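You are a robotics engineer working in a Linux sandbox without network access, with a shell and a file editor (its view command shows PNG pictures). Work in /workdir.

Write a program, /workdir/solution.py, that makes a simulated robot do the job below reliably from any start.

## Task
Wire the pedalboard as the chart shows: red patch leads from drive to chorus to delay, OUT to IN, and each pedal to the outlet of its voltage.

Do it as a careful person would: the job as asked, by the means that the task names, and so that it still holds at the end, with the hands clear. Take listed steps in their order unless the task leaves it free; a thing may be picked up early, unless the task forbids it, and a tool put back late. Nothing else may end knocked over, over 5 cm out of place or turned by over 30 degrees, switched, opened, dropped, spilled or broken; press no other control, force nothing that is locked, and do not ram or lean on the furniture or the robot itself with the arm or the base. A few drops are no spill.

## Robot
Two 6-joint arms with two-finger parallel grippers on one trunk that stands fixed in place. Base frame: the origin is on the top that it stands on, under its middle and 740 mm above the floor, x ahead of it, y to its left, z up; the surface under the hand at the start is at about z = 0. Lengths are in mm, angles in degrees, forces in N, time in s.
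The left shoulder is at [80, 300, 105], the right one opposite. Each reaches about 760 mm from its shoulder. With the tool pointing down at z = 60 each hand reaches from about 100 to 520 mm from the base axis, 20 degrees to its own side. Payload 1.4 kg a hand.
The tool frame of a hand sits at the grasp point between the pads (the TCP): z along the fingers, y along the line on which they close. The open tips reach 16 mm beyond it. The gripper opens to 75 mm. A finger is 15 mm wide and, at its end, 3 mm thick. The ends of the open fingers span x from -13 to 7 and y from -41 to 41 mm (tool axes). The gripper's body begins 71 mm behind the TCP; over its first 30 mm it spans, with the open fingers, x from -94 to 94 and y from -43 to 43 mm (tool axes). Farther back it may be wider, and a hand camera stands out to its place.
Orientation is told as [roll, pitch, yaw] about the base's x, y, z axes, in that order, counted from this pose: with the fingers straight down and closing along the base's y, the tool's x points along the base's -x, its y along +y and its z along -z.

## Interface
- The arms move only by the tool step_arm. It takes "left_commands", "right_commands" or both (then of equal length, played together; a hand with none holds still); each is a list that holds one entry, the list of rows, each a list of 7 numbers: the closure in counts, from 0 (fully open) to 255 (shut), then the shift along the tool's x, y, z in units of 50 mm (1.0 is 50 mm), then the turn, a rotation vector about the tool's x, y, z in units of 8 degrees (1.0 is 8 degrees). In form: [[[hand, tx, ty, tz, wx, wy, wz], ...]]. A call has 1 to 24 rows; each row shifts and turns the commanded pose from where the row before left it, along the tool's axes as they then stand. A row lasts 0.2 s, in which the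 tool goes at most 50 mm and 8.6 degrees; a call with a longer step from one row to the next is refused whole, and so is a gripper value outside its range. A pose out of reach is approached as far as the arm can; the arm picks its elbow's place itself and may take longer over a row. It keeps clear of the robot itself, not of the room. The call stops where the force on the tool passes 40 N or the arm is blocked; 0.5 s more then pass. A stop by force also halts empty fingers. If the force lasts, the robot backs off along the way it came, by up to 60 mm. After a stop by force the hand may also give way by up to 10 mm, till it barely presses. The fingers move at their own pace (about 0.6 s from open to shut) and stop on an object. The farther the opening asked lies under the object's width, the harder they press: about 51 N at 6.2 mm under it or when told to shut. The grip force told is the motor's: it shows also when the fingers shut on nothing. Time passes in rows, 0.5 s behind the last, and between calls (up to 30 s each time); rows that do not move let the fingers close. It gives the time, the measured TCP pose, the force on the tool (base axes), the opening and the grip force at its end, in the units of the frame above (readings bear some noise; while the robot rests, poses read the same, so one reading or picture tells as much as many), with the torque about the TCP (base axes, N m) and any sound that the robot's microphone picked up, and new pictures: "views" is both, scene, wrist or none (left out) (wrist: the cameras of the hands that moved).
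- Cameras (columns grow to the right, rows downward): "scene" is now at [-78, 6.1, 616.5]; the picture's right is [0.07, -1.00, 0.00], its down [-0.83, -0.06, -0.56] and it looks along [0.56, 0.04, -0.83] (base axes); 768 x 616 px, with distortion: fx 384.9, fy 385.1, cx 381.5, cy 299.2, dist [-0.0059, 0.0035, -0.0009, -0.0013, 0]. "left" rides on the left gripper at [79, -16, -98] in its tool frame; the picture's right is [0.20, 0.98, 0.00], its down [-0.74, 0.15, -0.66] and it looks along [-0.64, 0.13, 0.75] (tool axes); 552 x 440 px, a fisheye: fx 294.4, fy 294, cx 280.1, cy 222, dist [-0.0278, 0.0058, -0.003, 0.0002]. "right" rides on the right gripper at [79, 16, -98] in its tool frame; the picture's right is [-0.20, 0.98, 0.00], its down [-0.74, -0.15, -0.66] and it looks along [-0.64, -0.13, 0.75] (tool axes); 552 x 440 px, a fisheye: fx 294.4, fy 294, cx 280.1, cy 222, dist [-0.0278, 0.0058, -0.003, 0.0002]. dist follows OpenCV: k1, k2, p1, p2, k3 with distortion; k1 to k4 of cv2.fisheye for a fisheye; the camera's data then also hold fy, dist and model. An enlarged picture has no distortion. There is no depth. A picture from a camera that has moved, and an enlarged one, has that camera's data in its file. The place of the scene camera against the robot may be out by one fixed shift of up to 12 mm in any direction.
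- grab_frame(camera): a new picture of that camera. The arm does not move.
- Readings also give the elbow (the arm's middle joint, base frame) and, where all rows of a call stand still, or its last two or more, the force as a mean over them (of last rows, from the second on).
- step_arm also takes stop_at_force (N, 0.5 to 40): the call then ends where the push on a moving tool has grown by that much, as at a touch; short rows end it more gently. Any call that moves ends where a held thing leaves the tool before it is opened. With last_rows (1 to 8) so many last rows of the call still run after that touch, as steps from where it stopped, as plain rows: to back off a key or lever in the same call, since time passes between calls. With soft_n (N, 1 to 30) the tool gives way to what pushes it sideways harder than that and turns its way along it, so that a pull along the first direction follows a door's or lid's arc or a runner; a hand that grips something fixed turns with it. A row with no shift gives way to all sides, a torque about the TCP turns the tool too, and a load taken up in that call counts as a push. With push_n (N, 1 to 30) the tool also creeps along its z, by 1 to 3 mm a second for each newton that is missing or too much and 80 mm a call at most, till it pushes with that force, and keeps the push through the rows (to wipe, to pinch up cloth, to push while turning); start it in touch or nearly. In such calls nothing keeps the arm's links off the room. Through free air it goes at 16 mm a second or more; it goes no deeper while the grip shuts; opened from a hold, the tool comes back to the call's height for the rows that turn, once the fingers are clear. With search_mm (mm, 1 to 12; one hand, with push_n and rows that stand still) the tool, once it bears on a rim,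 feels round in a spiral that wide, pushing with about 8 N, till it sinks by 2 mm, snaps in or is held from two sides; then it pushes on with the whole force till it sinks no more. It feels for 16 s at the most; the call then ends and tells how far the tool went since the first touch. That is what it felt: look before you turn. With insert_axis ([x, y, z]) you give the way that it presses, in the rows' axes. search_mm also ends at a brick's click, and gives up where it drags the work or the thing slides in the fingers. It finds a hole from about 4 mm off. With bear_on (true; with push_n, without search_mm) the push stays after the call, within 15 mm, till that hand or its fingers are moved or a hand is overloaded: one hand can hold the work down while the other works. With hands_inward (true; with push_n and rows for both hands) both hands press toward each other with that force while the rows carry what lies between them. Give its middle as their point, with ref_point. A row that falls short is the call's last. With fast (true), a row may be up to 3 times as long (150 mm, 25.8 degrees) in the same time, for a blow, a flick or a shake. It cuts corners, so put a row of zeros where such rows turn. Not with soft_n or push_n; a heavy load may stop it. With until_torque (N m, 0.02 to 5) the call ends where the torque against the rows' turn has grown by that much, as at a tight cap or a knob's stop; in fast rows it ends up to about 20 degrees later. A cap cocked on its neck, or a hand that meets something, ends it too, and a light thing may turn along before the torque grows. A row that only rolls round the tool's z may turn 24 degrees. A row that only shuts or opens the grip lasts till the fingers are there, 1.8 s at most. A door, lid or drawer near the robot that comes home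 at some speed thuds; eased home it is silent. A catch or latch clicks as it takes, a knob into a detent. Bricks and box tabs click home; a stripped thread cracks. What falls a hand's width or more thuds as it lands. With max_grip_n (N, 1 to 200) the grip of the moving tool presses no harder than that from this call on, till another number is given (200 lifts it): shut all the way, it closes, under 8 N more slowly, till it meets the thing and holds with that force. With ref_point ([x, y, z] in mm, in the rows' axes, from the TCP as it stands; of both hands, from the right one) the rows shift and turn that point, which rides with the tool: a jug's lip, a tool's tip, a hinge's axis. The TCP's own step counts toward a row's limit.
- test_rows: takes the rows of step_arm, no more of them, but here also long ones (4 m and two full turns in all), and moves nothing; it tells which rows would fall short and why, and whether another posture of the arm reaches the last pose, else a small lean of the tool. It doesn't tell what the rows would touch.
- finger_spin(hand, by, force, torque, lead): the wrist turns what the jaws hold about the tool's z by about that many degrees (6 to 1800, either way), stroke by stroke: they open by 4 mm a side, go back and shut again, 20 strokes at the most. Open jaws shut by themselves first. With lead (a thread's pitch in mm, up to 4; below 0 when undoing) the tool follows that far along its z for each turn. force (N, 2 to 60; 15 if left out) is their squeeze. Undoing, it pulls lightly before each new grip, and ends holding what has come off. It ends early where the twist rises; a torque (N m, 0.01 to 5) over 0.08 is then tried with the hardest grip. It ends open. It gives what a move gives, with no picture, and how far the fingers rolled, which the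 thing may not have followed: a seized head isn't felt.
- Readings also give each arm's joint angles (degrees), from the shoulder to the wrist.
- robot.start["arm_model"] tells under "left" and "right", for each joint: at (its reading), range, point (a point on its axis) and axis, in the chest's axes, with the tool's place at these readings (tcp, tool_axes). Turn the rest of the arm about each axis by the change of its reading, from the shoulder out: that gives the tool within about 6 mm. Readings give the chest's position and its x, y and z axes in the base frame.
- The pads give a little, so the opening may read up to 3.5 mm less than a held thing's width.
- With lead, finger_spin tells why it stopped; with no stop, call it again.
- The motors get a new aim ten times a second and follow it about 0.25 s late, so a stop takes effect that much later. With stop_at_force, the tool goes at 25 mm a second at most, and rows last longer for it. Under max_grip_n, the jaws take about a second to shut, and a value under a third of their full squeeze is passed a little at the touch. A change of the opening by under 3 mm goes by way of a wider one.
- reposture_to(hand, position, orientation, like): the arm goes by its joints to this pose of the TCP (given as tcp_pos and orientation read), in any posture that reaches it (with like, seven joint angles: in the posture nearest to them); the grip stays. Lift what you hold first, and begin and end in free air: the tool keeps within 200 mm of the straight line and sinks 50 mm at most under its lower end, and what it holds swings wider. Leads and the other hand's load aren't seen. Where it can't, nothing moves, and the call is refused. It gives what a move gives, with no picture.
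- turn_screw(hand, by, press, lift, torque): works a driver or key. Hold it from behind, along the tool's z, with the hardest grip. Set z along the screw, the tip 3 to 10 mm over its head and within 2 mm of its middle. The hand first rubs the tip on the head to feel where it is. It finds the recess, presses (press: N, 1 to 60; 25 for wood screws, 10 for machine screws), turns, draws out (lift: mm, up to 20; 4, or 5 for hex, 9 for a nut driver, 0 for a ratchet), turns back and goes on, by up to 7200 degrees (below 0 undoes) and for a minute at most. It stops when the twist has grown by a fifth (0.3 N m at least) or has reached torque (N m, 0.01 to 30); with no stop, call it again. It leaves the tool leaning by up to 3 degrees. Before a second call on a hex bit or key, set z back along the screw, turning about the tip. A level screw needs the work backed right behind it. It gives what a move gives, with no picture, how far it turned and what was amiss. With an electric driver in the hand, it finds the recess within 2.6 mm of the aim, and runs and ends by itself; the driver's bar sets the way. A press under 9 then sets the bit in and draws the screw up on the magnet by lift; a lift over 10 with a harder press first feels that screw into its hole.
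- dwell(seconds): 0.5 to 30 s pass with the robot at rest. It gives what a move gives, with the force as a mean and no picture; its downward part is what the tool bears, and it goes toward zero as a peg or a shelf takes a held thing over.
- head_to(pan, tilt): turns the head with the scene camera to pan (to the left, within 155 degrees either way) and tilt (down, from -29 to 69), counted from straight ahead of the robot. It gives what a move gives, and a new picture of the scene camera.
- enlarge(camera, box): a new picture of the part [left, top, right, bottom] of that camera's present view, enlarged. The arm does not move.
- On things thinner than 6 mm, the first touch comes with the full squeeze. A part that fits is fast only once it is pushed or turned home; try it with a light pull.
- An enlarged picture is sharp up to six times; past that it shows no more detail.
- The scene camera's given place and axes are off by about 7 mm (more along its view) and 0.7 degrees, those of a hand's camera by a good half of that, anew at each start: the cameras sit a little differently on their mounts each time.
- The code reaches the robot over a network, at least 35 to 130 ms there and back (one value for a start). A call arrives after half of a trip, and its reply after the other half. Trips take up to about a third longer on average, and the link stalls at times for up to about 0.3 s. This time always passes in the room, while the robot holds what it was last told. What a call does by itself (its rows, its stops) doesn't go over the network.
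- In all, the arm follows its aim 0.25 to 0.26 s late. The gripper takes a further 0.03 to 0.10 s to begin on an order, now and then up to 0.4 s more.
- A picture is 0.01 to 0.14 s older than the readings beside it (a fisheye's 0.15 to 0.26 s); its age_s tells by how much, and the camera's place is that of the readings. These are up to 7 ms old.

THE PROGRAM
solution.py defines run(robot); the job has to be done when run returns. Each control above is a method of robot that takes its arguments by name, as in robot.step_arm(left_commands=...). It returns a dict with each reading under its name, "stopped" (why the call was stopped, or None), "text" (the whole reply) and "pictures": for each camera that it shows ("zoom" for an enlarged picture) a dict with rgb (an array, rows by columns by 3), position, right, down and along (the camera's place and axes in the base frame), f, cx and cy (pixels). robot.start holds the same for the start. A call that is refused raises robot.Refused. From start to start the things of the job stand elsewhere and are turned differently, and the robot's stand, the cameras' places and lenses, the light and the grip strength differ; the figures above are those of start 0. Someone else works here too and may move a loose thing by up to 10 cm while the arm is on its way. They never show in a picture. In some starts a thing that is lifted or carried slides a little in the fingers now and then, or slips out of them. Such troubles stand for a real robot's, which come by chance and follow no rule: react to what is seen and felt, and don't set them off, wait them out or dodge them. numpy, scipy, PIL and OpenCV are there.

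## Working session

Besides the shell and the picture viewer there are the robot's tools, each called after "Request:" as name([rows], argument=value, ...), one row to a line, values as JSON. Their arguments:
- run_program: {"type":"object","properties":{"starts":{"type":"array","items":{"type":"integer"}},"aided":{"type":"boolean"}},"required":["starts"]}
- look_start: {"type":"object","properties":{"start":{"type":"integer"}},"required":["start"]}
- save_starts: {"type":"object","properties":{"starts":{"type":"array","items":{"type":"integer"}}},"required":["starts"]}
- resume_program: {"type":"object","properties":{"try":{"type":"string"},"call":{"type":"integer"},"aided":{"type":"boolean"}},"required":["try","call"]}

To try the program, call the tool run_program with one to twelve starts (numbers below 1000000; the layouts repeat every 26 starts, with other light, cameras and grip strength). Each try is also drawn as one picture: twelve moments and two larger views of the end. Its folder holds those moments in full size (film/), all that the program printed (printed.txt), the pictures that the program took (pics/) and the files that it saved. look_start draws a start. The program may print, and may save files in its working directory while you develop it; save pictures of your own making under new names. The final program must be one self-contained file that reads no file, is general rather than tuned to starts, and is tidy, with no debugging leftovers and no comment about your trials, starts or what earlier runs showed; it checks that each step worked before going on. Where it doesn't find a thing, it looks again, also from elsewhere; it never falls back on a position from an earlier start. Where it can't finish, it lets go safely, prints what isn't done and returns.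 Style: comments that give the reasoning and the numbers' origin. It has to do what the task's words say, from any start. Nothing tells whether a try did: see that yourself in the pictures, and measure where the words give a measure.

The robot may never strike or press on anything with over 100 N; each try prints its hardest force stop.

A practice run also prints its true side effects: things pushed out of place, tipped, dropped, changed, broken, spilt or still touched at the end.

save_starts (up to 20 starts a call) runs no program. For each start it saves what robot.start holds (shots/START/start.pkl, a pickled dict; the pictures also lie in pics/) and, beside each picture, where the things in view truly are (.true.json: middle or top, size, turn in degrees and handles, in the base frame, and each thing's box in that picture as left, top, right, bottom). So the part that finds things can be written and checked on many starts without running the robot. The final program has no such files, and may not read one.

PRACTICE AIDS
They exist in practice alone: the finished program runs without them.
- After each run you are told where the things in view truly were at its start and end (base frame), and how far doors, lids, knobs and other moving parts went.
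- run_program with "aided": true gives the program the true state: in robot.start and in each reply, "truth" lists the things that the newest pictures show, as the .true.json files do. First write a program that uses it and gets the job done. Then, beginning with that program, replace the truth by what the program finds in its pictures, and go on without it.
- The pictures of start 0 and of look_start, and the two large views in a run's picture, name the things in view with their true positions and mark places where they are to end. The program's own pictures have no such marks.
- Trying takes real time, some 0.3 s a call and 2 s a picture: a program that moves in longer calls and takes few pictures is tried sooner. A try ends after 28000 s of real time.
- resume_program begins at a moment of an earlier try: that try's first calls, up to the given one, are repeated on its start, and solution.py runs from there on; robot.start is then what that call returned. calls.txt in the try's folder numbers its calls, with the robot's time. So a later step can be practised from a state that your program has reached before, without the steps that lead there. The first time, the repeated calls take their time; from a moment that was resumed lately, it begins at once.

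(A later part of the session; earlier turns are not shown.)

```bash
cd /workdir && cat src/60_bench.py src/70_hand.py
```

```text
# ---------------------------------------------------------------------------------------------
# The bench: what is known of the scene, and how it is kept up to date
# ---------------------------------------------------------------------------------------------
def hand_points(opening):
    """Points on the outside of the fingers, the gripper's body, its camera and the wrist (tool axes)."""
    points = [(x, side * (opening / 2 + out), CORNER[2] - up)
              for up in (0, 7, 15, 25, 40, 60) for side in (-1, 1) for out in (0, 3 + 0.4 * up)
              for x in np.linspace(-1 - 0.75 * up, 6 + 0.3 * up, 4)]
    points += itertools.product((-94, -60, -25, 10), (-48, 0, 48), (-71, -130))
    points += itertools.product((71, 105), (-33, 0, 33), (-88, -122))
    return np.array(points, float)


class Bench:
    def __init__(self, robot):
        self.robot = robot
        self.left, self.right = self.arms = [Arm(robot, side) for side in ("left", "right")]
        self.left.other, self.right.other = self.right, self.left
        self.ends = [End(kind) for kind in [PATCH] * 4 + [BARREL] * 6]
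        for k, end in enumerate(self.ends):
            end.mate = self.ends[k ^ 1]
        self.beliefs = {PATCH: {}, BARREL: {}}    # what speaks against each way to pair the plugs
        self.scene = self.views = self.overhead = None
        self.labels = []
        self.misses = []                          # where fingers have come down in vain

    @property
    def filled(self):
        return {end.socket: end for end in self.ends if end.socket}

    @property
    def marks(self):
        return [mark for mark in HOLES if mark.socket not in self.filled] + self.labels

    def stir(self, end):
        """Note that a hand is about to move this end."""
        end.handled = 1 + max(other.handled for other in self.ends)
        end.stirred = end.mate.stirred = True

    def enlarge_table(self, wide):
        """Three-fold enlargements of the table: left and right in front of the board, and beside it."""
        return [enlarged(self.robot, "scene", wide, wide.pixels(np.array([x, y, 0.0])), np.array([256, 205]))
                for x, y in ((-130, 130), (-130, -280), (110, -370))]

    def find_frame(self):
        """Find the board for the first time, turning the head if it has to. Returns the pictures."""
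        for pan, tilt in ((0, 56), (15, 52), (-15, 52), (0, 45)):
            wide = View(self.robot.head_to(pan=pan, tilt=tilt)["pictures"]["scene"])
            board = find_board(wide)
            if board is None:
                continue
            wide.pose = board.inv() @ wide.told
            coarse_register(wide, [12, 12, 12, 0.8, 0.8, 0.8])
            views = self.enlarge_table(wide)
            if len(register(views[:2], self.marks, [10, 10, 10, 0.5, 0.5, 0.5], (8, 3))) < 6:
                continue
            wide.pose = views[2].pose = views[0].pose
            self.labels = print_marks(views[:2])
            base = wide.pose @ wide.told.inv()    # the robot stands on the same table, so it is level
            board = base.inv()
            for arm in self.arms:
                arm.base = Pose(turn(heading(board.R[:, 0]) * Z), board.p * [1, 1, 0]).inv()
            self.scene = wide
            return views
        raise Setback("the pedalboard isn't in sight")

    def follow_frame(self):
        """The head stands still, so what its pictures show to have changed is the board's slide
        over the table. The frame goes with the board. Returns the pictures, None if it is lost."""
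        wide = View(self.robot.grab_frame(camera="scene")["pictures"]["scene"])
        wide.pose = before = self.scene.pose
        flat = [15, 15, 0.01, 0.001, 0.001, 3]
        for search in (False, True):
            if search:
                wide.pose = self.left.base.inv() @ before
                board = find_board(wide)
                if board is None:
                    return None
                wide.pose = board.inv() @ wide.pose
                coarse_register(wide, [20, 20, 0.01, 0.001, 0.001, 2])
            views = self.enlarge_table(wide)
            if len(register(views[:2], self.marks, flat, (8, 3))) >= 8:
                wide.pose = views[2].pose = views[0].pose
                for arm in self.arms:
                    arm.base = wide.pose @ before.inv() @ arm.base
                self.scene = wide
                return views
        return None

    def look_down(self, place):
        """A map of the table round a place, from a hand camera 230 mm above it. None if none gets there."""
        options = [(arm, tool_pose([*(place + 30 * way_of(yaw)), 130], yaw)) for arm in self.arms for yaw in range(-90, 91, 30)]
        options = [(arm, tool) for arm, tool in options if arm.slack(tool) > 6 and self.room(tool, OPEN) > 15]
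        if not options:
            return None
        arm, tool = max(options, key=lambda option: option[0].slack(option[1]))
        arm.move(tool, speed=48, rest=2)
        view = arm.zoom(place @ [X, Y] + 70 * np.array([X, -X, Y, -Y]))
        arm.park()
        return Overhead([view])

    def look(self, closer_at=()):
        """Take the arms out of the way, and find the board and all loose plugs."""
        closer = [maps for maps in map(self.look_down, closer_at) if maps]
        for arm in self.arms:
            arm.park()
        views = (self.scene and self.follow_frame()) or self.find_frame()
        self.overhead, self.views = Overhead(views + [self.scene]), views
        for hole, view in itertools.product(HOLES, views[:2]):    # a plug can be pulled out again by its cable
            if hole.socket in self.filled and hole.find(view, 2.5, tones(view)[0]) is not None:
                print("SETBACK came out", hole.socket)
                self.filled[hole.socket].unplug()
        for kind in (PATCH, BARREL):
            ends = [end for end in self.ends if end.kind is kind]
            if not all(end.socket for end in ends):
                identify(self.overhead, ends, {end: self.projected(end) for end in ends if end.socket},
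                         self.beliefs[kind], closer)

    def projected(self, end):
        """Where a plug in a socket shows in the table's plane."""
        kind = end.kind
        boot = self.overhead.shows_at(SOCKETS[end.socket] + (kind.home - kind.length) * X)
        return Lying(kind, boot + (kind.body / 2 + 10) * X, 0.0)

    def depths(self):
        """How deep each plug sits in its socket, by six-fold enlargements; None where it doesn't show clearly."""
        depths, no_hand = {}, Pose(p=-1000 * Z)
        for name, (y, *_) in BOXES.items():
            ends = [end for socket, end in self.filled.items() if socket[0] == name]
            if ends:
                view = enlarged(self.robot, "scene", self.scene, self.scene.pixels([-20, y, SOCKET_Z]), np.array([128, 103]))
                register([view], self.marks, [0.5, 0.5, 0.5, 0.05, 0.05, 0.05], (2.5,))
            for end in ends:
                home = Pose(p=SOCKETS[end.socket] + MOUTH + end.kind.home * X)
                plug, strength = fit_plug(view, end.kind, home, [5, 0.5, 0.5, 1, 1], no_hand, 0)
                print("   depth", end.socket, round(strength, 2), plug.minus(home))
                depths[end] = plug.p[0] if strength > 0.25 else None
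        return depths

    def sight(self, arm, rough=False):
        """The tool's true pose by the marks that its camera sees; None if they aren't found.
        rough: the arm's model may still be centimetres off, so begin with the boxes' colours."""
        view = arm.view()
        believed = view.pose
        if rough:
            coarse_register(view, [15, 15, 15, 3, 3, 3])
        found = register([view], self.marks, [5, 5, 5, 2, 2, 2] if rough else [3, 3, 3, 1, 1, 1], (12, 6, 2.5))
        print("   sight", arm.side, len(found), view.pose.minus(believed))
        if len(found) < (8 if rough else 3) or sum(not mark.socket for _, mark, _ in found) < 2:
            return None                           # holes alone could be taken for their neighbours
        return view.pose @ arm.mount.inv()

    def find_fingertips(self, arm):
        """The fingers are what stays dark in pictures from several places over the table; their
        tips show where the camera truly sits."""
        out = 1 if arm is self.left else -1
        arm.opening, brightest = 70, 0
        for k, (x, y) in enumerate(((235, 160), (215, 120), (245, 90), (225, 50), (250, 130), (225, 190), (210, 80))):
            go(arm, arm.base @ tool_pose([x, y * out, 90], -45 * out), speed=48, rest=2)
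            tips = arm.zoom(arm.pose([CORNER + 40 * Y, CORNER - 40 * Y]))
            tips.rgb = brightest = np.maximum(brightest, tips.rgb)
            tips.pose = arm.mount
            shift = fingertip_shift(tips, arm.gap)
            print("   tips", shift)
            if k >= 2 and shift is not None:
                arm.mount = arm.mount.shifted(-shift)
                return
        raise Setback(f"the {arm.side} camera doesn't show the fingertips clearly")

    def calibrate(self, arm):
        """Look at the board from several postures, to learn the arm's errors."""
        self.find_fingertips(arm)
        out = 1 if arm is self.left else -1
        middle = BOXES["chorus" if arm is self.left else "delay"][0]
        for x, aside, z, yaw, pitch in ((-170, 70, 90, 10, 5), (-110, 120, 100, -25, 20), (-100, 30, 110, 0, 20),
                                        (-140, -20, 130, 15, 25), (-190, 110, 90, -10, 0), (-130, 60, 90, -15, 15)):
            tool = tool_pose([x, middle + aside * out, z], yaw * out, pitch)
            if len(arm.sights) < 3 and arm.slack(tool) > 3:
                go(arm, tool, speed=48, rest=2)
                tool = self.sight(arm, rough=not arm.sights)
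                if tool is not None:
                    arm.learn(tool @ arm.mount)
        print("   errors", arm.errors)
        if len(arm.sights) < 2:
            raise Setback(f"the {arm.side} camera doesn't find the board")

    def obstacles(self):
        """Boxes (low corner, high corner) that the hands must keep out of."""
        boxes = [BOARD,
                 ((175, -220, 0), (400, 220, 320)),               # the chart behind it
                 ((-900, -900, 0), (900, -590, 900))]             # the wall on its right
        for name, (y, half, depth, top, _) in BOXES.items():
            boxes.append(((0, y - half, 0), (depth, y + half, top)))
            if name in PEDALS:                    # knobs and switch
                boxes.append(((22, y - half, 0), (depth, y + half, top + 22)))
        for socket, end in self.filled.items():
            y, r = SOCKETS[socket][1], end.kind.radius
            boxes.append(((end.kind.home - end.kind.length, y - r, 0), (0, y + r, SOCKET_Z + r)))
            if end.kind is PATCH:                 # its stiff cable stands out before it bends
                boxes.append(((-70, y - 2, 0), (0, y + 2, SOCKET_Z)))
        return np.array(boxes, float)

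    def room(self, tool, opening):
        """The least distance between the hand in this pose and an obstacle."""
        points, boxes = tool(hand_points(opening))[:, None], self.obstacles()
        gaps = np.maximum(np.maximum(boxes[:, 0] - points, points - boxes[:, 1]), 0)
        return np.linalg.norm(gaps, axis=-1).min()


# ---------------------------------------------------------------------------------------------
# What a hand does with a plug or a cable
# ---------------------------------------------------------------------------------------------
HOVER = 24.0                                      # fingertips over the table for a close look: 10 above a plug
CARRY = 70.0                                      # a carried plug's height: the fingers clear plugged ones by 17
LIFT = 50.0                                       # the least by which an arm must be able to rise from a grip
FLEX = 0.3                                        # mm that the readings run ahead for each newton of push
FINGER = 22.5                                     # a finger leaning 20 degrees meets a box this far ahead of CORNER


def fingers_at(point, yaw, pitch):
    """The tool's pose with its fingertips' corners at this point."""
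    return tool_pose(point, yaw, pitch) @ Pose(p=-CORNER)


def grip_on(kind, s, pitch, reverse=False):
    """A lying plug's pose in tool axes, with the fingertips on the table s mm behind its tip."""
    return fingers_at(np.zeros(3), 180 * reverse, pitch).inv() @ plug_pose([s, 0, kind.radius], 0)


def opening_for(radius):
    return 2 * radius + 10                        # 5 mm a side: twice the error after a close look


def raised(pose, z):
    return Pose(pose.R, pose.p * [1, 1, 0] + z * Z)


def above(arm, tool, z):
    """The pose raised to this height, or as far as the arm reaches there."""
    return next((raised(tool, h) for h in np.arange(z, tool.p[2], -10) if arm.slack(raised(tool, h)) > 1), tool)


def go(arm, *goals, **options):
    """A move through free air."""
    stopped = arm.move(*goals, **options)
    miss = goals[-1].minus(arm.pose)
    if stopped and (stopped != "out of reach" or np.linalg.norm(miss[:3]) > 8):
        raise Setback(f"the {arm.side} arm was stopped ({stopped})")
    if np.linalg.norm(miss[:3]) > 20 or np.linalg.norm(miss[3:]) > 8:
        arm.move(arm.pose, free=False)            # give way, or it would spring off once it lets go
        raise Setback(f"the {arm.side} arm was held back")


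def come_over(arm, tool):
    """Bring the empty hand to just above a pose, from well above the knobs."""
    go(arm, above(arm, tool, 125), tool.shifted(HOVER * Z), speed=45, rest=2)


def come_down(arm, tool, *heights):
    """Lower the fingers by short steps to these heights over a pose on the table. Aimed 1 mm into
    the table, the soft joints rest them on it with a few newtons."""
    for height in heights:
        if arm.creep(tool.shifted(height * Z)):
            raise Setback(f"the {arm.side} arm was stopped on its way down")
        print("   down", height, arm.pose.minus(tool.shifted(height * Z)), arm.force)


def check_hold(arm, radius):
    """The pads give, so the opening reads up to 3 mm under the width of what they hold."""
    if not -3.2 < arm.gap - 2 * radius < 0.5:
        raise Setback(f"the {arm.side} hand holds {arm.gap:.1f} mm instead of {2 * radius:.1f}")


def enclose(arm, tool, kind):
    """Bring the fingers down round a lying plug. Returns whether they got there, rather than onto it.
    They close to just over its width while they are still above any cable on the table, and so
    sweep none in. If they press already, there is a cable on the plug."""
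    come_down(arm, tool, HOVER - 5, HOVER - 8, 6.5)
    arm.holding = True
    arm.grip(2 * kind.radius + 1)
    print("   round", arm.gap, arm.squeeze)
    if arm.squeeze > 7:
        raise Setback(f"there is more than the {kind.name} plug between the fingers")
    come_down(arm, tool, -1)
    return arm.pose.p[2] - tool.p[2] < 5.5


def grasp(arm, kind):
    arm.holding = True
    arm.grip(0)
    check_hold(arm, kind.radius)


def pinch(arm, kind):
    """Take a cable lightly, with the fingers asked to go 2 mm under its width: the full squeeze
    would press it into the pads."""
    arm.holding = True
    arm.grip(2 * kind.cable_radius - 2)
    print("   pinch", arm.gap, arm.squeeze)
    if arm.squeeze < 3.5 or arm.gap > 2 * kind.cable_radius + 0.8:
        raise Setback(f"the {arm.side} hand doesn't feel one {kind.name} cable")


def close_look(arm, kind, guess, sigma, wider=None):
    """The plug's pose in an enlarged picture of the hand camera. Clear outlines score over 0.5.
    wider: the spread for a second search, as a plug that rests on cables can lie askew."""
    view = arm.zoom(guess([0 * X, -kind.length * X]))
    plug, strength = fit_plug(view, kind, guess, sigma, arm.pose, arm.gap)
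    if wider and strength < 0.45:
        other, better = fit_plug(view, kind, guess, wider, arm.pose, arm.gap)
        print("   wider", round(strength, 2), round(better, 2))
        if better > max(0.4, strength + 0.08):
            plug, strength = other, better
    print("   fit", round(strength, 2), guess.R.T @ (plug(-kind.back * X) - guess(-kind.back * X)), guess.R.T @ plug.minus(guess)[3:])
    note("fit", view=view.pose, kind=kind.name, guess=guess, plug=plug, tool=arm.pose, gap=arm.gap, sigma=sigma)
    if strength < 0.3:
        raise Setback(f"the {kind.name} plug isn't where it should be")
    return plug


def find_cable(arm, kind, tool):
    """How far to the side of the fingertips' place a cable lies. Red and black are both dark in
    green; the best line of a cable's width counts, the nearer the better."""
    centre, step, r = tool(CORNER) + kind.cable_radius * Z, 0.4, kind.cable_radius
    view = arm.zoom(centre + np.outer([-20, 20], tool.R[:, 1]))
    offsets, best = np.arange(-40, 41) * step, (0.35, None)
    for angle in range(-24, 25, 8):
        aside = about(Z, angle) @ tool.R[:, 1]
        green = np.nan_to_num(view.sample(grid(centre, aside, np.cross(Z, aside), 16, 7, step))[..., 1])
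        dark = ramp(green / (np.percentile(green, 80) + 1), 0.75, 0.45).mean(0)
        band = np.convolve(dark, np.abs(offsets) < r, "same") * step / (2 * r)
        flanks = np.interp(offsets + np.array([[-2 * r - 1], [2 * r + 1]]), offsets, band)
        score = band - 0.3 * flanks.sum(0) - (offsets / 22) ** 2 - (angle / 80) ** 2
        if score.max() > best[0]:
            best = score.max(), offsets[score.argmax()] * aside
    print("   cable at", best)
    if best[1] is None:
        raise Setback(f"the {kind.name} cable isn't where it should be")
    return best[1]


def let_go(arm):
    """Open just enough and rise straight up."""
    arm.grip(min(arm.gap + 9, OPEN) if arm.holding else arm.opening)
    arm.holding = False
    tool = arm.pose
    arm.move(above(arm, tool, tool.p[2] + 20), above(arm, tool, max(tool.p[2] + 25, 120)), speed=30, rest=0)


def tilted(kind, plug, rise):
    """A plug's pose, turned about its middle to point this many degrees upwards."""
    ahead = (kind.pin + kind.body / 2) * X
    R = about(Z, heading(plug.R[:, 0])) @ about(Y, -rise)
    return Pose(R, plug(-ahead) + R @ ahead)


def pick(bench, arm, end, held, height):
    """Take a lying plug and lift it to a height. Its cable may hold its tail up, and the hand then
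    leans with it as far as it can. Returns its pose in tool axes, as near to `held` as that allows."""
    kind, plug, opening = end.kind, end.seen.pose, arm.opening
    come_over(arm, plug @ held.inv())
    for again in (True, False):
        plug = close_look(arm, kind, plug, [5, 5, 2.5, 2, 6], [8, 8, 6, 10, 16])
        rise = np.degrees(np.arcsin(plug.R[2, 0]))
        rise *= abs(rise) > 7                     # less is the fit's own error
        plug = tilted(kind, plug, rise)
        tools = [tilted(kind, plug, share * rise) @ held.inv() for share in (1, 0.7, 0.4, 0)]
        tool = next((t for t in tools if arm.slack(t) > 2 and bench.room(t, arm.opening) > 1), tools[-1])
        bench.stir(end)
        if rise:
            print("   tilted", rise, tool.minus(tools[0]))
            go(arm, tool.shifted((HOVER + 5) * Z), speed=15)
        if enclose(arm, tool, kind) or not again:
            break
        arm.grip(opening)
        go(arm, arm.pose.shifted(15 * Z), tool.shifted(HOVER * Z), speed=15, rest=2)
    grasp(arm, kind)
    # Near the board it may lie under the deck or a plugged plug, so draw it out low first.
    x, y, _ = plug([0 * X, -kind.length * X]).T
    out = tool.shifted([-max(0, x.max() + 48) * (np.abs(y).min() < BOARD[1][1] and x.min() < 0), 0, 5])
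    go(arm, tool.shifted(3 * Z), out, above(arm, out, tool.p[2] + height), speed=22, rest=0)
    print("   gap", arm.gap)
    check_hold(arm, kind.radius)
    return tool.inv() @ plug


def lay(arm, end, held, spot, via=()):
    """Put the held plug down at a spot, without a drop."""
    tool = spot.pose @ held.inv()
    go(arm, *[plug @ held.inv() for plug in via], tool.shifted(LIFT * Z), speed=30, rest=0)
    check_hold(arm, end.kind.radius)
    arm.move(tool.shifted(10 * Z), tool, speed=15, free=False)
    end.places, end.laid = [spot], True
    let_go(arm)


def tow(bench, arm, end, tool, goal):
    """Pinch a lead's cable and draw it low over the table, so that the plug follows from under
    whatever lies on it. 15 mm clears other cables and plugs."""
    come_over(arm, tool)
    tool = tool.shifted(find_cable(arm, end.kind, tool))
    bench.stir(end)
    come_down(arm, tool, HOVER - 5, HOVER - 8, -1.5)
    pinch(arm, end.kind)
    go(arm, tool.shifted(15 * Z), goal.shifted((15 + tool(CORNER)[2]) * Z), goal.shifted(3 * Z), speed=16, free=False)
    print("   towed", arm.gap, arm.pose.minus(goal), arm.force)
    let_go(arm)


class Plugging:
    """A plug in the hand on its way into a socket, steered by the hand camera."""

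    def __init__(self, bench, arm, end, socket, held):
        self.bench, self.arm, self.end, self.socket, self.held = bench, arm, end, socket, held
        self.kind, self.mouth = end.kind, Pose(p=SOCKETS[socket] + MOUTH)
        self.error = np.zeros(6)                  # the plug's true pose against the arm's model of it
        self.misjudged = np.zeros(3)              # where the camera shows the plug, against where it is

    def tool_at(self, depth, aside=np.zeros(3)):
        return self.mouth.shifted(depth * X + aside).nudged(-self.error) @ self.held.inv()

    def felt(self):
        """The tip's place against the socket's mouth, by the readings."""
        return (self.arm.pose @ self.held).p + self.error[:3] - self.mouth.p

    def seen(self, learn=False):
        """The same by the camera, which also brings the error up to date."""
        arm, tool = self.arm, self.bench.sight(self.arm)
        if tool is None:
            raise Setback("the hand camera doesn't find the board where it was")
        if learn and np.linalg.norm(tool.p - arm.pose.p) < 8:
            arm.learn(tool @ arm.mount)
        self.error = (tool @ self.held).shifted(-self.misjudged).minus(arm.pose @ self.held)
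        print("   tip", (tool @ self.held).minus(self.mouth), arm.force, arm.gap)
        return self.felt()

    def pushing(self, depth, force, speed, aside=np.zeros(3)):
        return self.arm.rows_through(self.tool_at(depth + FLEX * force, aside), speed=speed, push=(force * X, self.held.p))

    def look_at_grip(self):
        """See how the plug really sits in the fingers."""
        arm = self.arm
        check_hold(arm, self.kind.radius)
        self.held = arm.pose.inv() @ close_look(arm, self.kind, arm.pose @ self.held, [3.5, 0.8, 2, 4, 1.5])
        if -self.held.inv()(CORNER)[0] < 0.6 * self.kind.home + FINGER:       # from there it can be pushed on
            raise Setback("the grip is too near the tip for the plug to go in")

    def approach(self, via, height):
        """Come down before the socket, once the board is seen to be still in its place."""
        arm, rise = self.arm, (height - SOCKET_Z) * Z
        depth = next((d for d in (-28, -22) if arm.room(self.tool_at(d, rise)) > 10), -16)
        go(arm, *[plug @ self.held.inv() for plug in via], self.tool_at(depth, rise), speed=30, rest=2)
        check_hold(arm, self.kind.radius)
        self.seen()
        go(arm, self.tool_at(-16), rest=2)

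    def set_in(self):
        """Set the tip into the mouth; its chamfer finds the hole from 2 mm off. The push comes
        only then, as in free air the wrist would carry the tip upwards."""
        arm = self.arm
        self.look_at_grip()
        self.seen(learn=True)
        go(arm, self.tool_at(-13), self.tool_at(-9), speed=6, rest=2)
        self.seen()
        for step in range(5):
            depth = self.felt()[0]
            if depth > -3:                        # no room left to line up in
                go(arm, self.tool_at(-12), self.tool_at(-9), speed=6)
            arm.creep(self.tool_at(max(self.felt()[0] + 1.5, -6)), 6)
            print("   before", self.felt())
            if np.linalg.norm(self.felt()[1:]) < 0.7 + 0.15 * step:
                break
        arm.creep(self.tool_at(3), 4)
        print("   touched", self.felt())
        arm.play(self.pushing(3.5, 2, 3) + arm.still(2))
        print("   entered", self.felt())

    def press(self):
        """Push till the plug snaps home. The aim sweeps ahead at a steady force, which keeps the
        wrist from bending and jamming the pin. Over 16 N the board would slide. Between the pushes
        the arm relaxes, which lets a tip on the rim slide in. Returns the depth that it gets to."""
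        arm, kind, depth = self.arm, self.kind, self.felt()[0]
        self.end.socket, self.end.seen, self.end.home = self.socket, None, False
        for k, force in enumerate(kind.forces):
            stopped = arm.play(self.pushing(depth - 1, force, 4) + self.pushing(kind.home + 1, force, 2.2) + arm.still(1))
            heard = arm.heard
            print("   pushed", force, self.felt(), arm.force, arm.heard, stopped)
            arm.play(self.pushing(min(self.felt()[0] - FLEX * force, kind.home), 0, 4) + arm.still(1))
            depth = kind.home if "snap" in heard + arm.heard else self.seen()[0]
            self.end.home = depth > kind.home - 0.7
            if self.end.home or depth < (0.5, 3.5, 3.5)[k]:
                break
        return depth

    def insert(self):
        """Bring the plug from before its socket into it, and let go."""
        for _ in range(3):
            self.set_in()
            depth = self.press()
            if depth >= 3.5:
                return let_go(self.arm)
            # The tip stands on the face, so whatever depth the camera showed was its own error,
            # which lies along its line of sight.
            self.end.socket = None
            ray = self.mouth.p - (self.arm.pose @ self.arm.mount).p
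            self.misjudged = self.misjudged + np.clip(depth, -2.5, 2.5) * ray / ray[0]
            print("   on the rim", depth, self.misjudged)
            go(self.arm, self.tool_at(-16), speed=8, rest=2, free=False)
        raise Setback(f"the {self.kind.name} plug doesn't enter its socket")

    def take_again(self, depth):
        """Take hold of a plug that sits part of the way in its socket."""
        arm = self.arm
        arm.opening = opening_for(self.kind.radius)
        come_over(arm, self.tool_at(depth))
        self.seen()
        try:
            plug = close_look(arm, self.kind, self.tool_at(depth) @ self.held, [4, 1, 1, 2, 2])
        except Setback:
            self.end.unplug()
            raise
        tool = plug @ self.held.inv()
        go(arm, tool.shifted(HOVER * Z), tool, speed=12)
        grasp(arm, self.kind)
```

```bash
cd /workdir && cat src/80_plan.py
```

```text
# ---------------------------------------------------------------------------------------------
# Weighing moves. Costs are in rough units of risk: 0 is a clean move, 4 is as bad as a move more.
# ---------------------------------------------------------------------------------------------
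NEVER = 1000.0
TABLE_X, TABLE_Y = TABLE[..., 0], TABLE[..., 1]


def leeway(arm, tool):
    """Degrees left to the arm's nearest joint limit, at a pose and on rising from it."""
    return np.minimum(arm.slack(tool), arm.slack(tool.shifted(LIFT * Z)))


def toll(slack):
    """What a pose costs an arm: nothing well within its joints' ranges, NEVER at their ends."""
    return np.where(slack < 4, NEVER, 2 * ramp(slack, 15, 0))


def strain(arm, tool):
    return toll(leeway(arm, tool))


def socket_strain(arm, kind, socket, held):
    way = [[x, 0, z] for x in (kind.home + 4, -16) for z in (0, CARRY - SOCKET_Z)]
    return toll(arm.slack(Pose(p=SOCKETS[socket] + way) @ held.inv()).min())


def distances(taken):
    """From each cell to the nearest taken one; below zero within them."""
    inside, outside = (cv2.distanceTransform(m.astype(np.uint8), cv2.DIST_L2, 3) for m in (taken, ~taken))
    return outside - inside


class Move:
    """Something an arm could do with a loose end: "plug" it in, "carry" it to a spot, or "tow" it.
    tools: where the hand takes hold, and where it lets go."""

    def __init__(self, cost, what, end, arm, tools, **details):
        self.what, self.end, self.arm, self.tools = what, end, arm, tools
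        self.held = self.socket = self.spot = self.opening = None
        self.cost = float(cost) + 2.0 * end.tried.count(what)      # don't go on with what doesn't help
        self.__dict__.update(details)


class Ground:
    """The table as it matters to one loose end: what else lies there, and what can be done with it.

    socket: where it is to go next, if anywhere. reserved: a map of where it must not lie."""

    def __init__(self, bench, end, socket=None, reserved=False):
        self.bench, self.end, self.kind, self.socket = bench, end, end.kind, socket
        self.grip = grip_on(end.kind, end.kind.grips[0], 20)
        self.takers = [arm for arm in bench.arms if socket and any(
            socket_strain(arm, end.kind, socket, grip_on(end.kind, end.kind.grips[0], pitch)) < NEVER
            for pitch in (20, 30))] or bench.arms
        maps = bench.overhead.maps
        self.things = (np.maximum(maps["solid"], maps["red"]) > 0.5).astype(np.uint8)
        for other in bench.ends:
            if other.socket:                      # the map shows raised cables out of their place
                paint(self.things, SOCKETS[other.socket] - [0 * X, 1.5 * other.kind.length * X], 5, 1)
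            elif other.seen:
                paint(self.things, other.seen.at(np.array([4, other.kind.back - 4])), 2 * other.kind.radius, 1)
        self.all = distances(self.things > 0)
        self.others = self.without((end, 130))
        # Besides, a plug is hard to take within 45 mm of the board or where it can't be seen.
        self.barred = (maps["hidden"] > 0) | reserved | ((TABLE_X > -30) & (np.abs(TABLE_Y) < 268))
        self.barred |= (TABLE_X < bench.left.base.p[0] + 90) | (TABLE_Y < -520)

    def without(self, *parts):
        """The map of things without some plugs, each with a length of its cable, and their shadows."""
        things = self.things.copy()
        for end, length in parts:
            if end.seen and not end.socket:
                paint(things, end.seen.at(np.array([2, end.kind.length - 4])), 2 * end.kind.radius + 6, 0)
                paint(things, end.cable[:int(length / LINK)], 2 * end.kind.cable_radius + 5, 0)
        return cv2.morphologyEx(things, cv2.MORPH_OPEN, disc(3)) > 0

    def awkward(self, free, plugs):
        """How hard a stack of lying plugs would be to take for the socket, given a map of free distances."""
        room = free[cells(plugs.at(np.linspace(0, self.kind.length, 5)[:, None]))].min(0)
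        tool = plugs.pose @ self.grip.inv()
        slack = np.max([leeway(arm, tool) for arm in self.takers], 0)
        return np.maximum(0, 28 - room) / 4 + (9 if self.socket else 4) * ramp(slack, 30, 0) ** 2

    def crowding(self, s, reverse):
        """What it costs that other things lie where the fingers come down."""
        plug, r = self.end.seen, self.kind.radius
        along, aside = np.meshgrid(s + (1 if reverse else -1) * np.arange(-3, 15.0), np.arange(r + 4, r + 11))
        return 16 * max(self.others[cells(plug.at(along) + side * aside[..., None] * way_of(plug.yaw + 90))].mean()
                        for side in (-1, 1))

    def covering(self):
        """What it costs that a cable runs onto the plug, as an unbroken straight line shows. If it
        lies on top, it gets shut in between the fingers and carried off, and pulls its own plugs out."""
        plug, maps = self.end.seen, self.bench.overhead.maps
        starts = plug.at(np.arange(0, self.kind.back + 3, 2.0)) + np.array([-3, 0, 3])[:, None, None] * way_of(plug.yaw + 90)
        rays = cells(starts.reshape(-1, 1, 1, 2) + way_of(np.arange(0, 360, 6.0))[:, None] * np.arange(36)[:, None])
        unbroken = np.cumprod(np.maximum(maps["solid"][rays], maps["red"][rays]) > 0.5, -1)
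        foreign = self.others & (distances(self.bench.overhead.board) > 12)       # the board and its shadow are dark too
        return 9 * ramp((unbroken * foreign[rays]).sum(-1).max(), 9, 17)

    def opening(self, move):
        """The fingers come down as wide apart as the neighbours allow, up to 11 mm a side."""
        towing, tool = move.what == "tow", move.tools[0]
        radius, things = (self.kind.cable_radius, self.things) if towing else (self.kind.radius, self.others)
        for opening in (2 * radius + 22, 2 * radius + 16):
            aside = np.arange(radius + 7, opening / 2 + 7)
            under = tool(list(itertools.product((-6, 0, 6, 10), np.r_[-aside, aside], CORNER[2:])))
            if not things[cells(under)].any() and self.bench.room(tool, opening) > 5:
                return opening
        return opening_for(radius)

    def missed(self, point):
        """What it costs to take hold where that has failed before."""
        return 4 * sum(np.linalg.norm(point - miss) < 15 for miss in self.bench.misses)

    def grips(self):
        """The ways to take the plug: cost, arm, its pose in tool axes, and whether it can go into
        a socket when held so."""
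        kind, plug = self.kind, self.end.seen
        doubt = self.covering() + 20 * max(0, 0.75 - plug.score)
        for reverse, pitch in itertools.product((False, True), (20, 30, 8)):
            options = []
            for s in kind.grips:
                s -= 14 * reverse                 # the pads reach about that far ahead of their corners
                held = grip_on(kind, s, pitch, reverse)
                room = self.bench.room(plug.pose @ held.inv(), opening_for(kind.radius))
                options.append((self.crowding(s, reverse) + self.missed(plug.at(s)) + 0.2 * len(options)
                                + max(0, 5 - room) / 2 + NEVER * (room < 0.5), held))
            cost, held = min(options, key=lambda option: option[0])
            for arm in self.bench.arms:
                total = cost + doubt + abs(pitch - 20) / 12 + strain(arm, plug.pose @ held.inv())
                if total < NEVER:
                    yield total, arm, held, pitch >= 20 and not reverse

    def reach_of_cable(self, points, length):
        """The cost of drawing a point of the lead to these places, with that much cable to its mate."""
        mate = self.end.mate
        if not mate.socket:
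            return 0.0
        span = np.linalg.norm(points - SOCKETS[mate.socket][:2] - (self.kind.home - self.kind.length) * X[:2], axis=-1)
        return 50 * np.maximum(0, (span + 20) / max(length, 1) - 0.8)

    def over_loops(self, points):
        """The cost of drawing a power lead to these places across the red loops, which would prop it up."""
        if self.kind is PATCH or not self.bench.ends[0].socket:
            return 0.0
        mate = self.end.mate
        anchor = SOCKETS[mate.socket][:2] - 60 * X[:2] if mate.socket else (mate.seen or self.end.seen).middle
        red = cv2.dilate(self.bench.overhead.maps["red"], disc(21)) > 0.5
        return 12.0 * red[cells(np.linspace(points, anchor, 40))].any(0)

    def carries(self, cost, arm, held):
        """The best spots to lay the plug with this grip."""
        kind, plug = self.kind, self.end.seen
        spots = np.array(list(itertools.product(range(-70, -300, -15), range(-440, 300, 15), range(-100, 101, 20))), float)
        middles, yaws = spots[:, :2], spots[:, 2]
        laid, swing = Lying(kind, middles, yaws), (plug.yaw - yaws + 180) % 360 - 180
        sprung = Lying(kind, middles, yaws + np.clip(0.4 * swing, -40, 40))       # let go, the cable turns it back
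        free = distances(self.others | self.barred)
        total = (np.maximum(self.awkward(free, laid), self.awkward(free, sprung))
                 + np.linalg.norm(middles - plug.middle, axis=1) / 150 + np.abs(swing) / 70
                 + self.reach_of_cable(laid.at(kind.length), kind.cable) + strain(arm, laid.pose @ held.inv())
                 + self.over_loops(laid.at(kind.length)))
        for k in np.argsort(total)[:30]:
            spot = Lying(kind, middles[k], yaws[k])
            tools = [plug.pose @ held.inv(), spot.pose @ held.inv()]
            if total[k] < NEVER and self.bench.room(tools[1], opening_for(kind.radius)) > 8:
                yield Move(cost + 3 + total[k], "carry", self.end, arm, tools, held=held, spot=spot)

    def doubts(self, line):
        """For each point of a traced cable: at how many points before it another cable runs so
        close that the trace could have changed over to it."""
        aside = unit(np.gradient(line, axis=0)) @ [[0, 1], [-1, 0]]
        offsets = np.array([-3.5, -2, 2, 3.5]) + 2 * self.kind.cable_radius * np.array([-1, -1, 1, 1])
        return np.cumsum((self.all[cells(line + offsets[:, None, None] * aside)] < 0).any(0))

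    def tows(self, with_mate=False, length=None):
        """The best ways to tow the plug by its cable. Like a trailer, the piece from the pinch to
        the plug swings into line with the pull: tan(a / 2) shrinks by e for each of its lengths.
        length: how much cable there is to the other plug, if not all of it."""
        end, kind, line = self.end, self.kind, self.end.cable
        if len(line) < 8:
            return
        doubts = 0.25 * self.doubts(line) + 6 * self.bench.overhead.claimed[cells(line)]
        free = distances(self.without((end, kind.cable), *[(end.mate, 0)] * int(with_mate)) | self.barred)
        ways, lengths = (a.ravel() for a in np.meshgrid(np.arange(0, 360, 15.0), np.arange(30, 240, 25.0)))
        pulls, options = lengths[:, None] * way_of(ways), []

        def trail(plug, pinch, arc):
            rod = pinch - plug.middle
            askew = (heading(rod) - ways + 180) % 360 - 180
            swing = np.degrees(2 * np.arctan(np.tan(np.radians(askew / 2)) * np.exp(-lengths / np.linalg.norm(rod)))) - askew
            taut = (np.abs(askew) < 80) & (np.linalg.norm(rod) > 0.7 * (arc + kind.body / 2 + 10))
            middles = np.where(taut[:, None], pinch + pulls - np.linalg.norm(rod) * way_of(heading(rod) + swing), plug.middle)
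            return taut, Lying(kind, middles, plug.yaw + swing * taut), swing

        for i in range(4, len(line) - 3, 2):
            pinch, yaw, rest = line[i], heading(line[i - 2] - line[i + 2]), (length or kind.cable) - i * LINK
            if self.all[cells(pinch)] > 1 or self.bench.overhead.maps["hidden"][cells(pinch)]:
                continue
            fingers = pinch + np.array([-10, 10])[:, None] * way_of(yaw + 90)
            taut, plugs, swing = trail(end.seen, pinch, i * LINK)
            cost = (self.awkward(free, plugs) + lengths / 150 + np.abs(swing) / 40 + i * LINK / 300 + NEVER * ~taut
                    + self.reach_of_cable(pinch + pulls, rest) + self.missed(pinch) + self.over_loops(pinch + pulls) + doubts[i]
                    + 1.5 * max(0, 7 - self.all[cells(fingers)].min())            # a neighbour could be caught
                    + (max(0, 120 - rest) / 8 if end.mate.socket else 0))         # there it hangs in the air
            if with_mate:
                mates = trail(end.mate.seen, pinch, rest)[1]
                cost += self.awkward(free, mates) + np.maximum(0, 30 - np.linalg.norm(mates.middle - plugs.middle, axis=1)) / 2
            for arm, way in itertools.product(self.bench.arms, (yaw, yaw + 180)):
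                first = strain(arm, fingers_at([*pinch, 0], way, 5))
                if first < NEVER:
                    total = cost + first + strain(arm, fingers_at(np.c_[pinch + pulls, 0 * ways], way + swing, 5))
                    options += [(total[k], arm, pinch, way, pulls[k], swing[k], plugs.middle[k], plugs.yaw[k])
                                for k in np.argsort(total)[:10] if total[k] < NEVER]
        for cost, arm, pinch, yaw, pull, swing, *spot in sorted(options, key=lambda option: option[0])[:250]:
            tools = [fingers_at([*(pinch + t * pull), 0], yaw + t * swing, 5) for t in np.linspace(0, 1, 5)]
            if all(self.bench.room(tool, opening_for(kind.cable_radius)) > 4 for tool in tools):
                yield Move(3.5 + cost, "tow", end, arm, tools, spot=Lying(kind, *spot))

    def all_carries(self):
        best = {}
        for cost, arm, held, _ in sorted(self.grips(), key=lambda grip: grip[0]):
            best.setdefault((arm, held.R[0, 0] > 0), (cost, arm, held))
        return [move for grip in best.values() for move in itertools.islice(self.carries(*grip), 3)]

    def moves(self):
        """All that is worth weighing for this end."""
        moves = []
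        for cost, arm, held, forward in self.grips() if self.socket else []:
            cost += socket_strain(arm, self.kind, self.socket, held) if forward else NEVER
            if cost < NEVER:
                moves.append(Move(cost, "plug", self.end, arm, [self.end.seen.pose @ held.inv()], held=held, socket=self.socket))
        moves = [move for move in moves if move.arm.clears(move.tools)]
        if not any(move.cost < 3.5 for move in moves):
            moves += self.all_carries() + list(itertools.islice(self.tows(), 8))
        return moves
```

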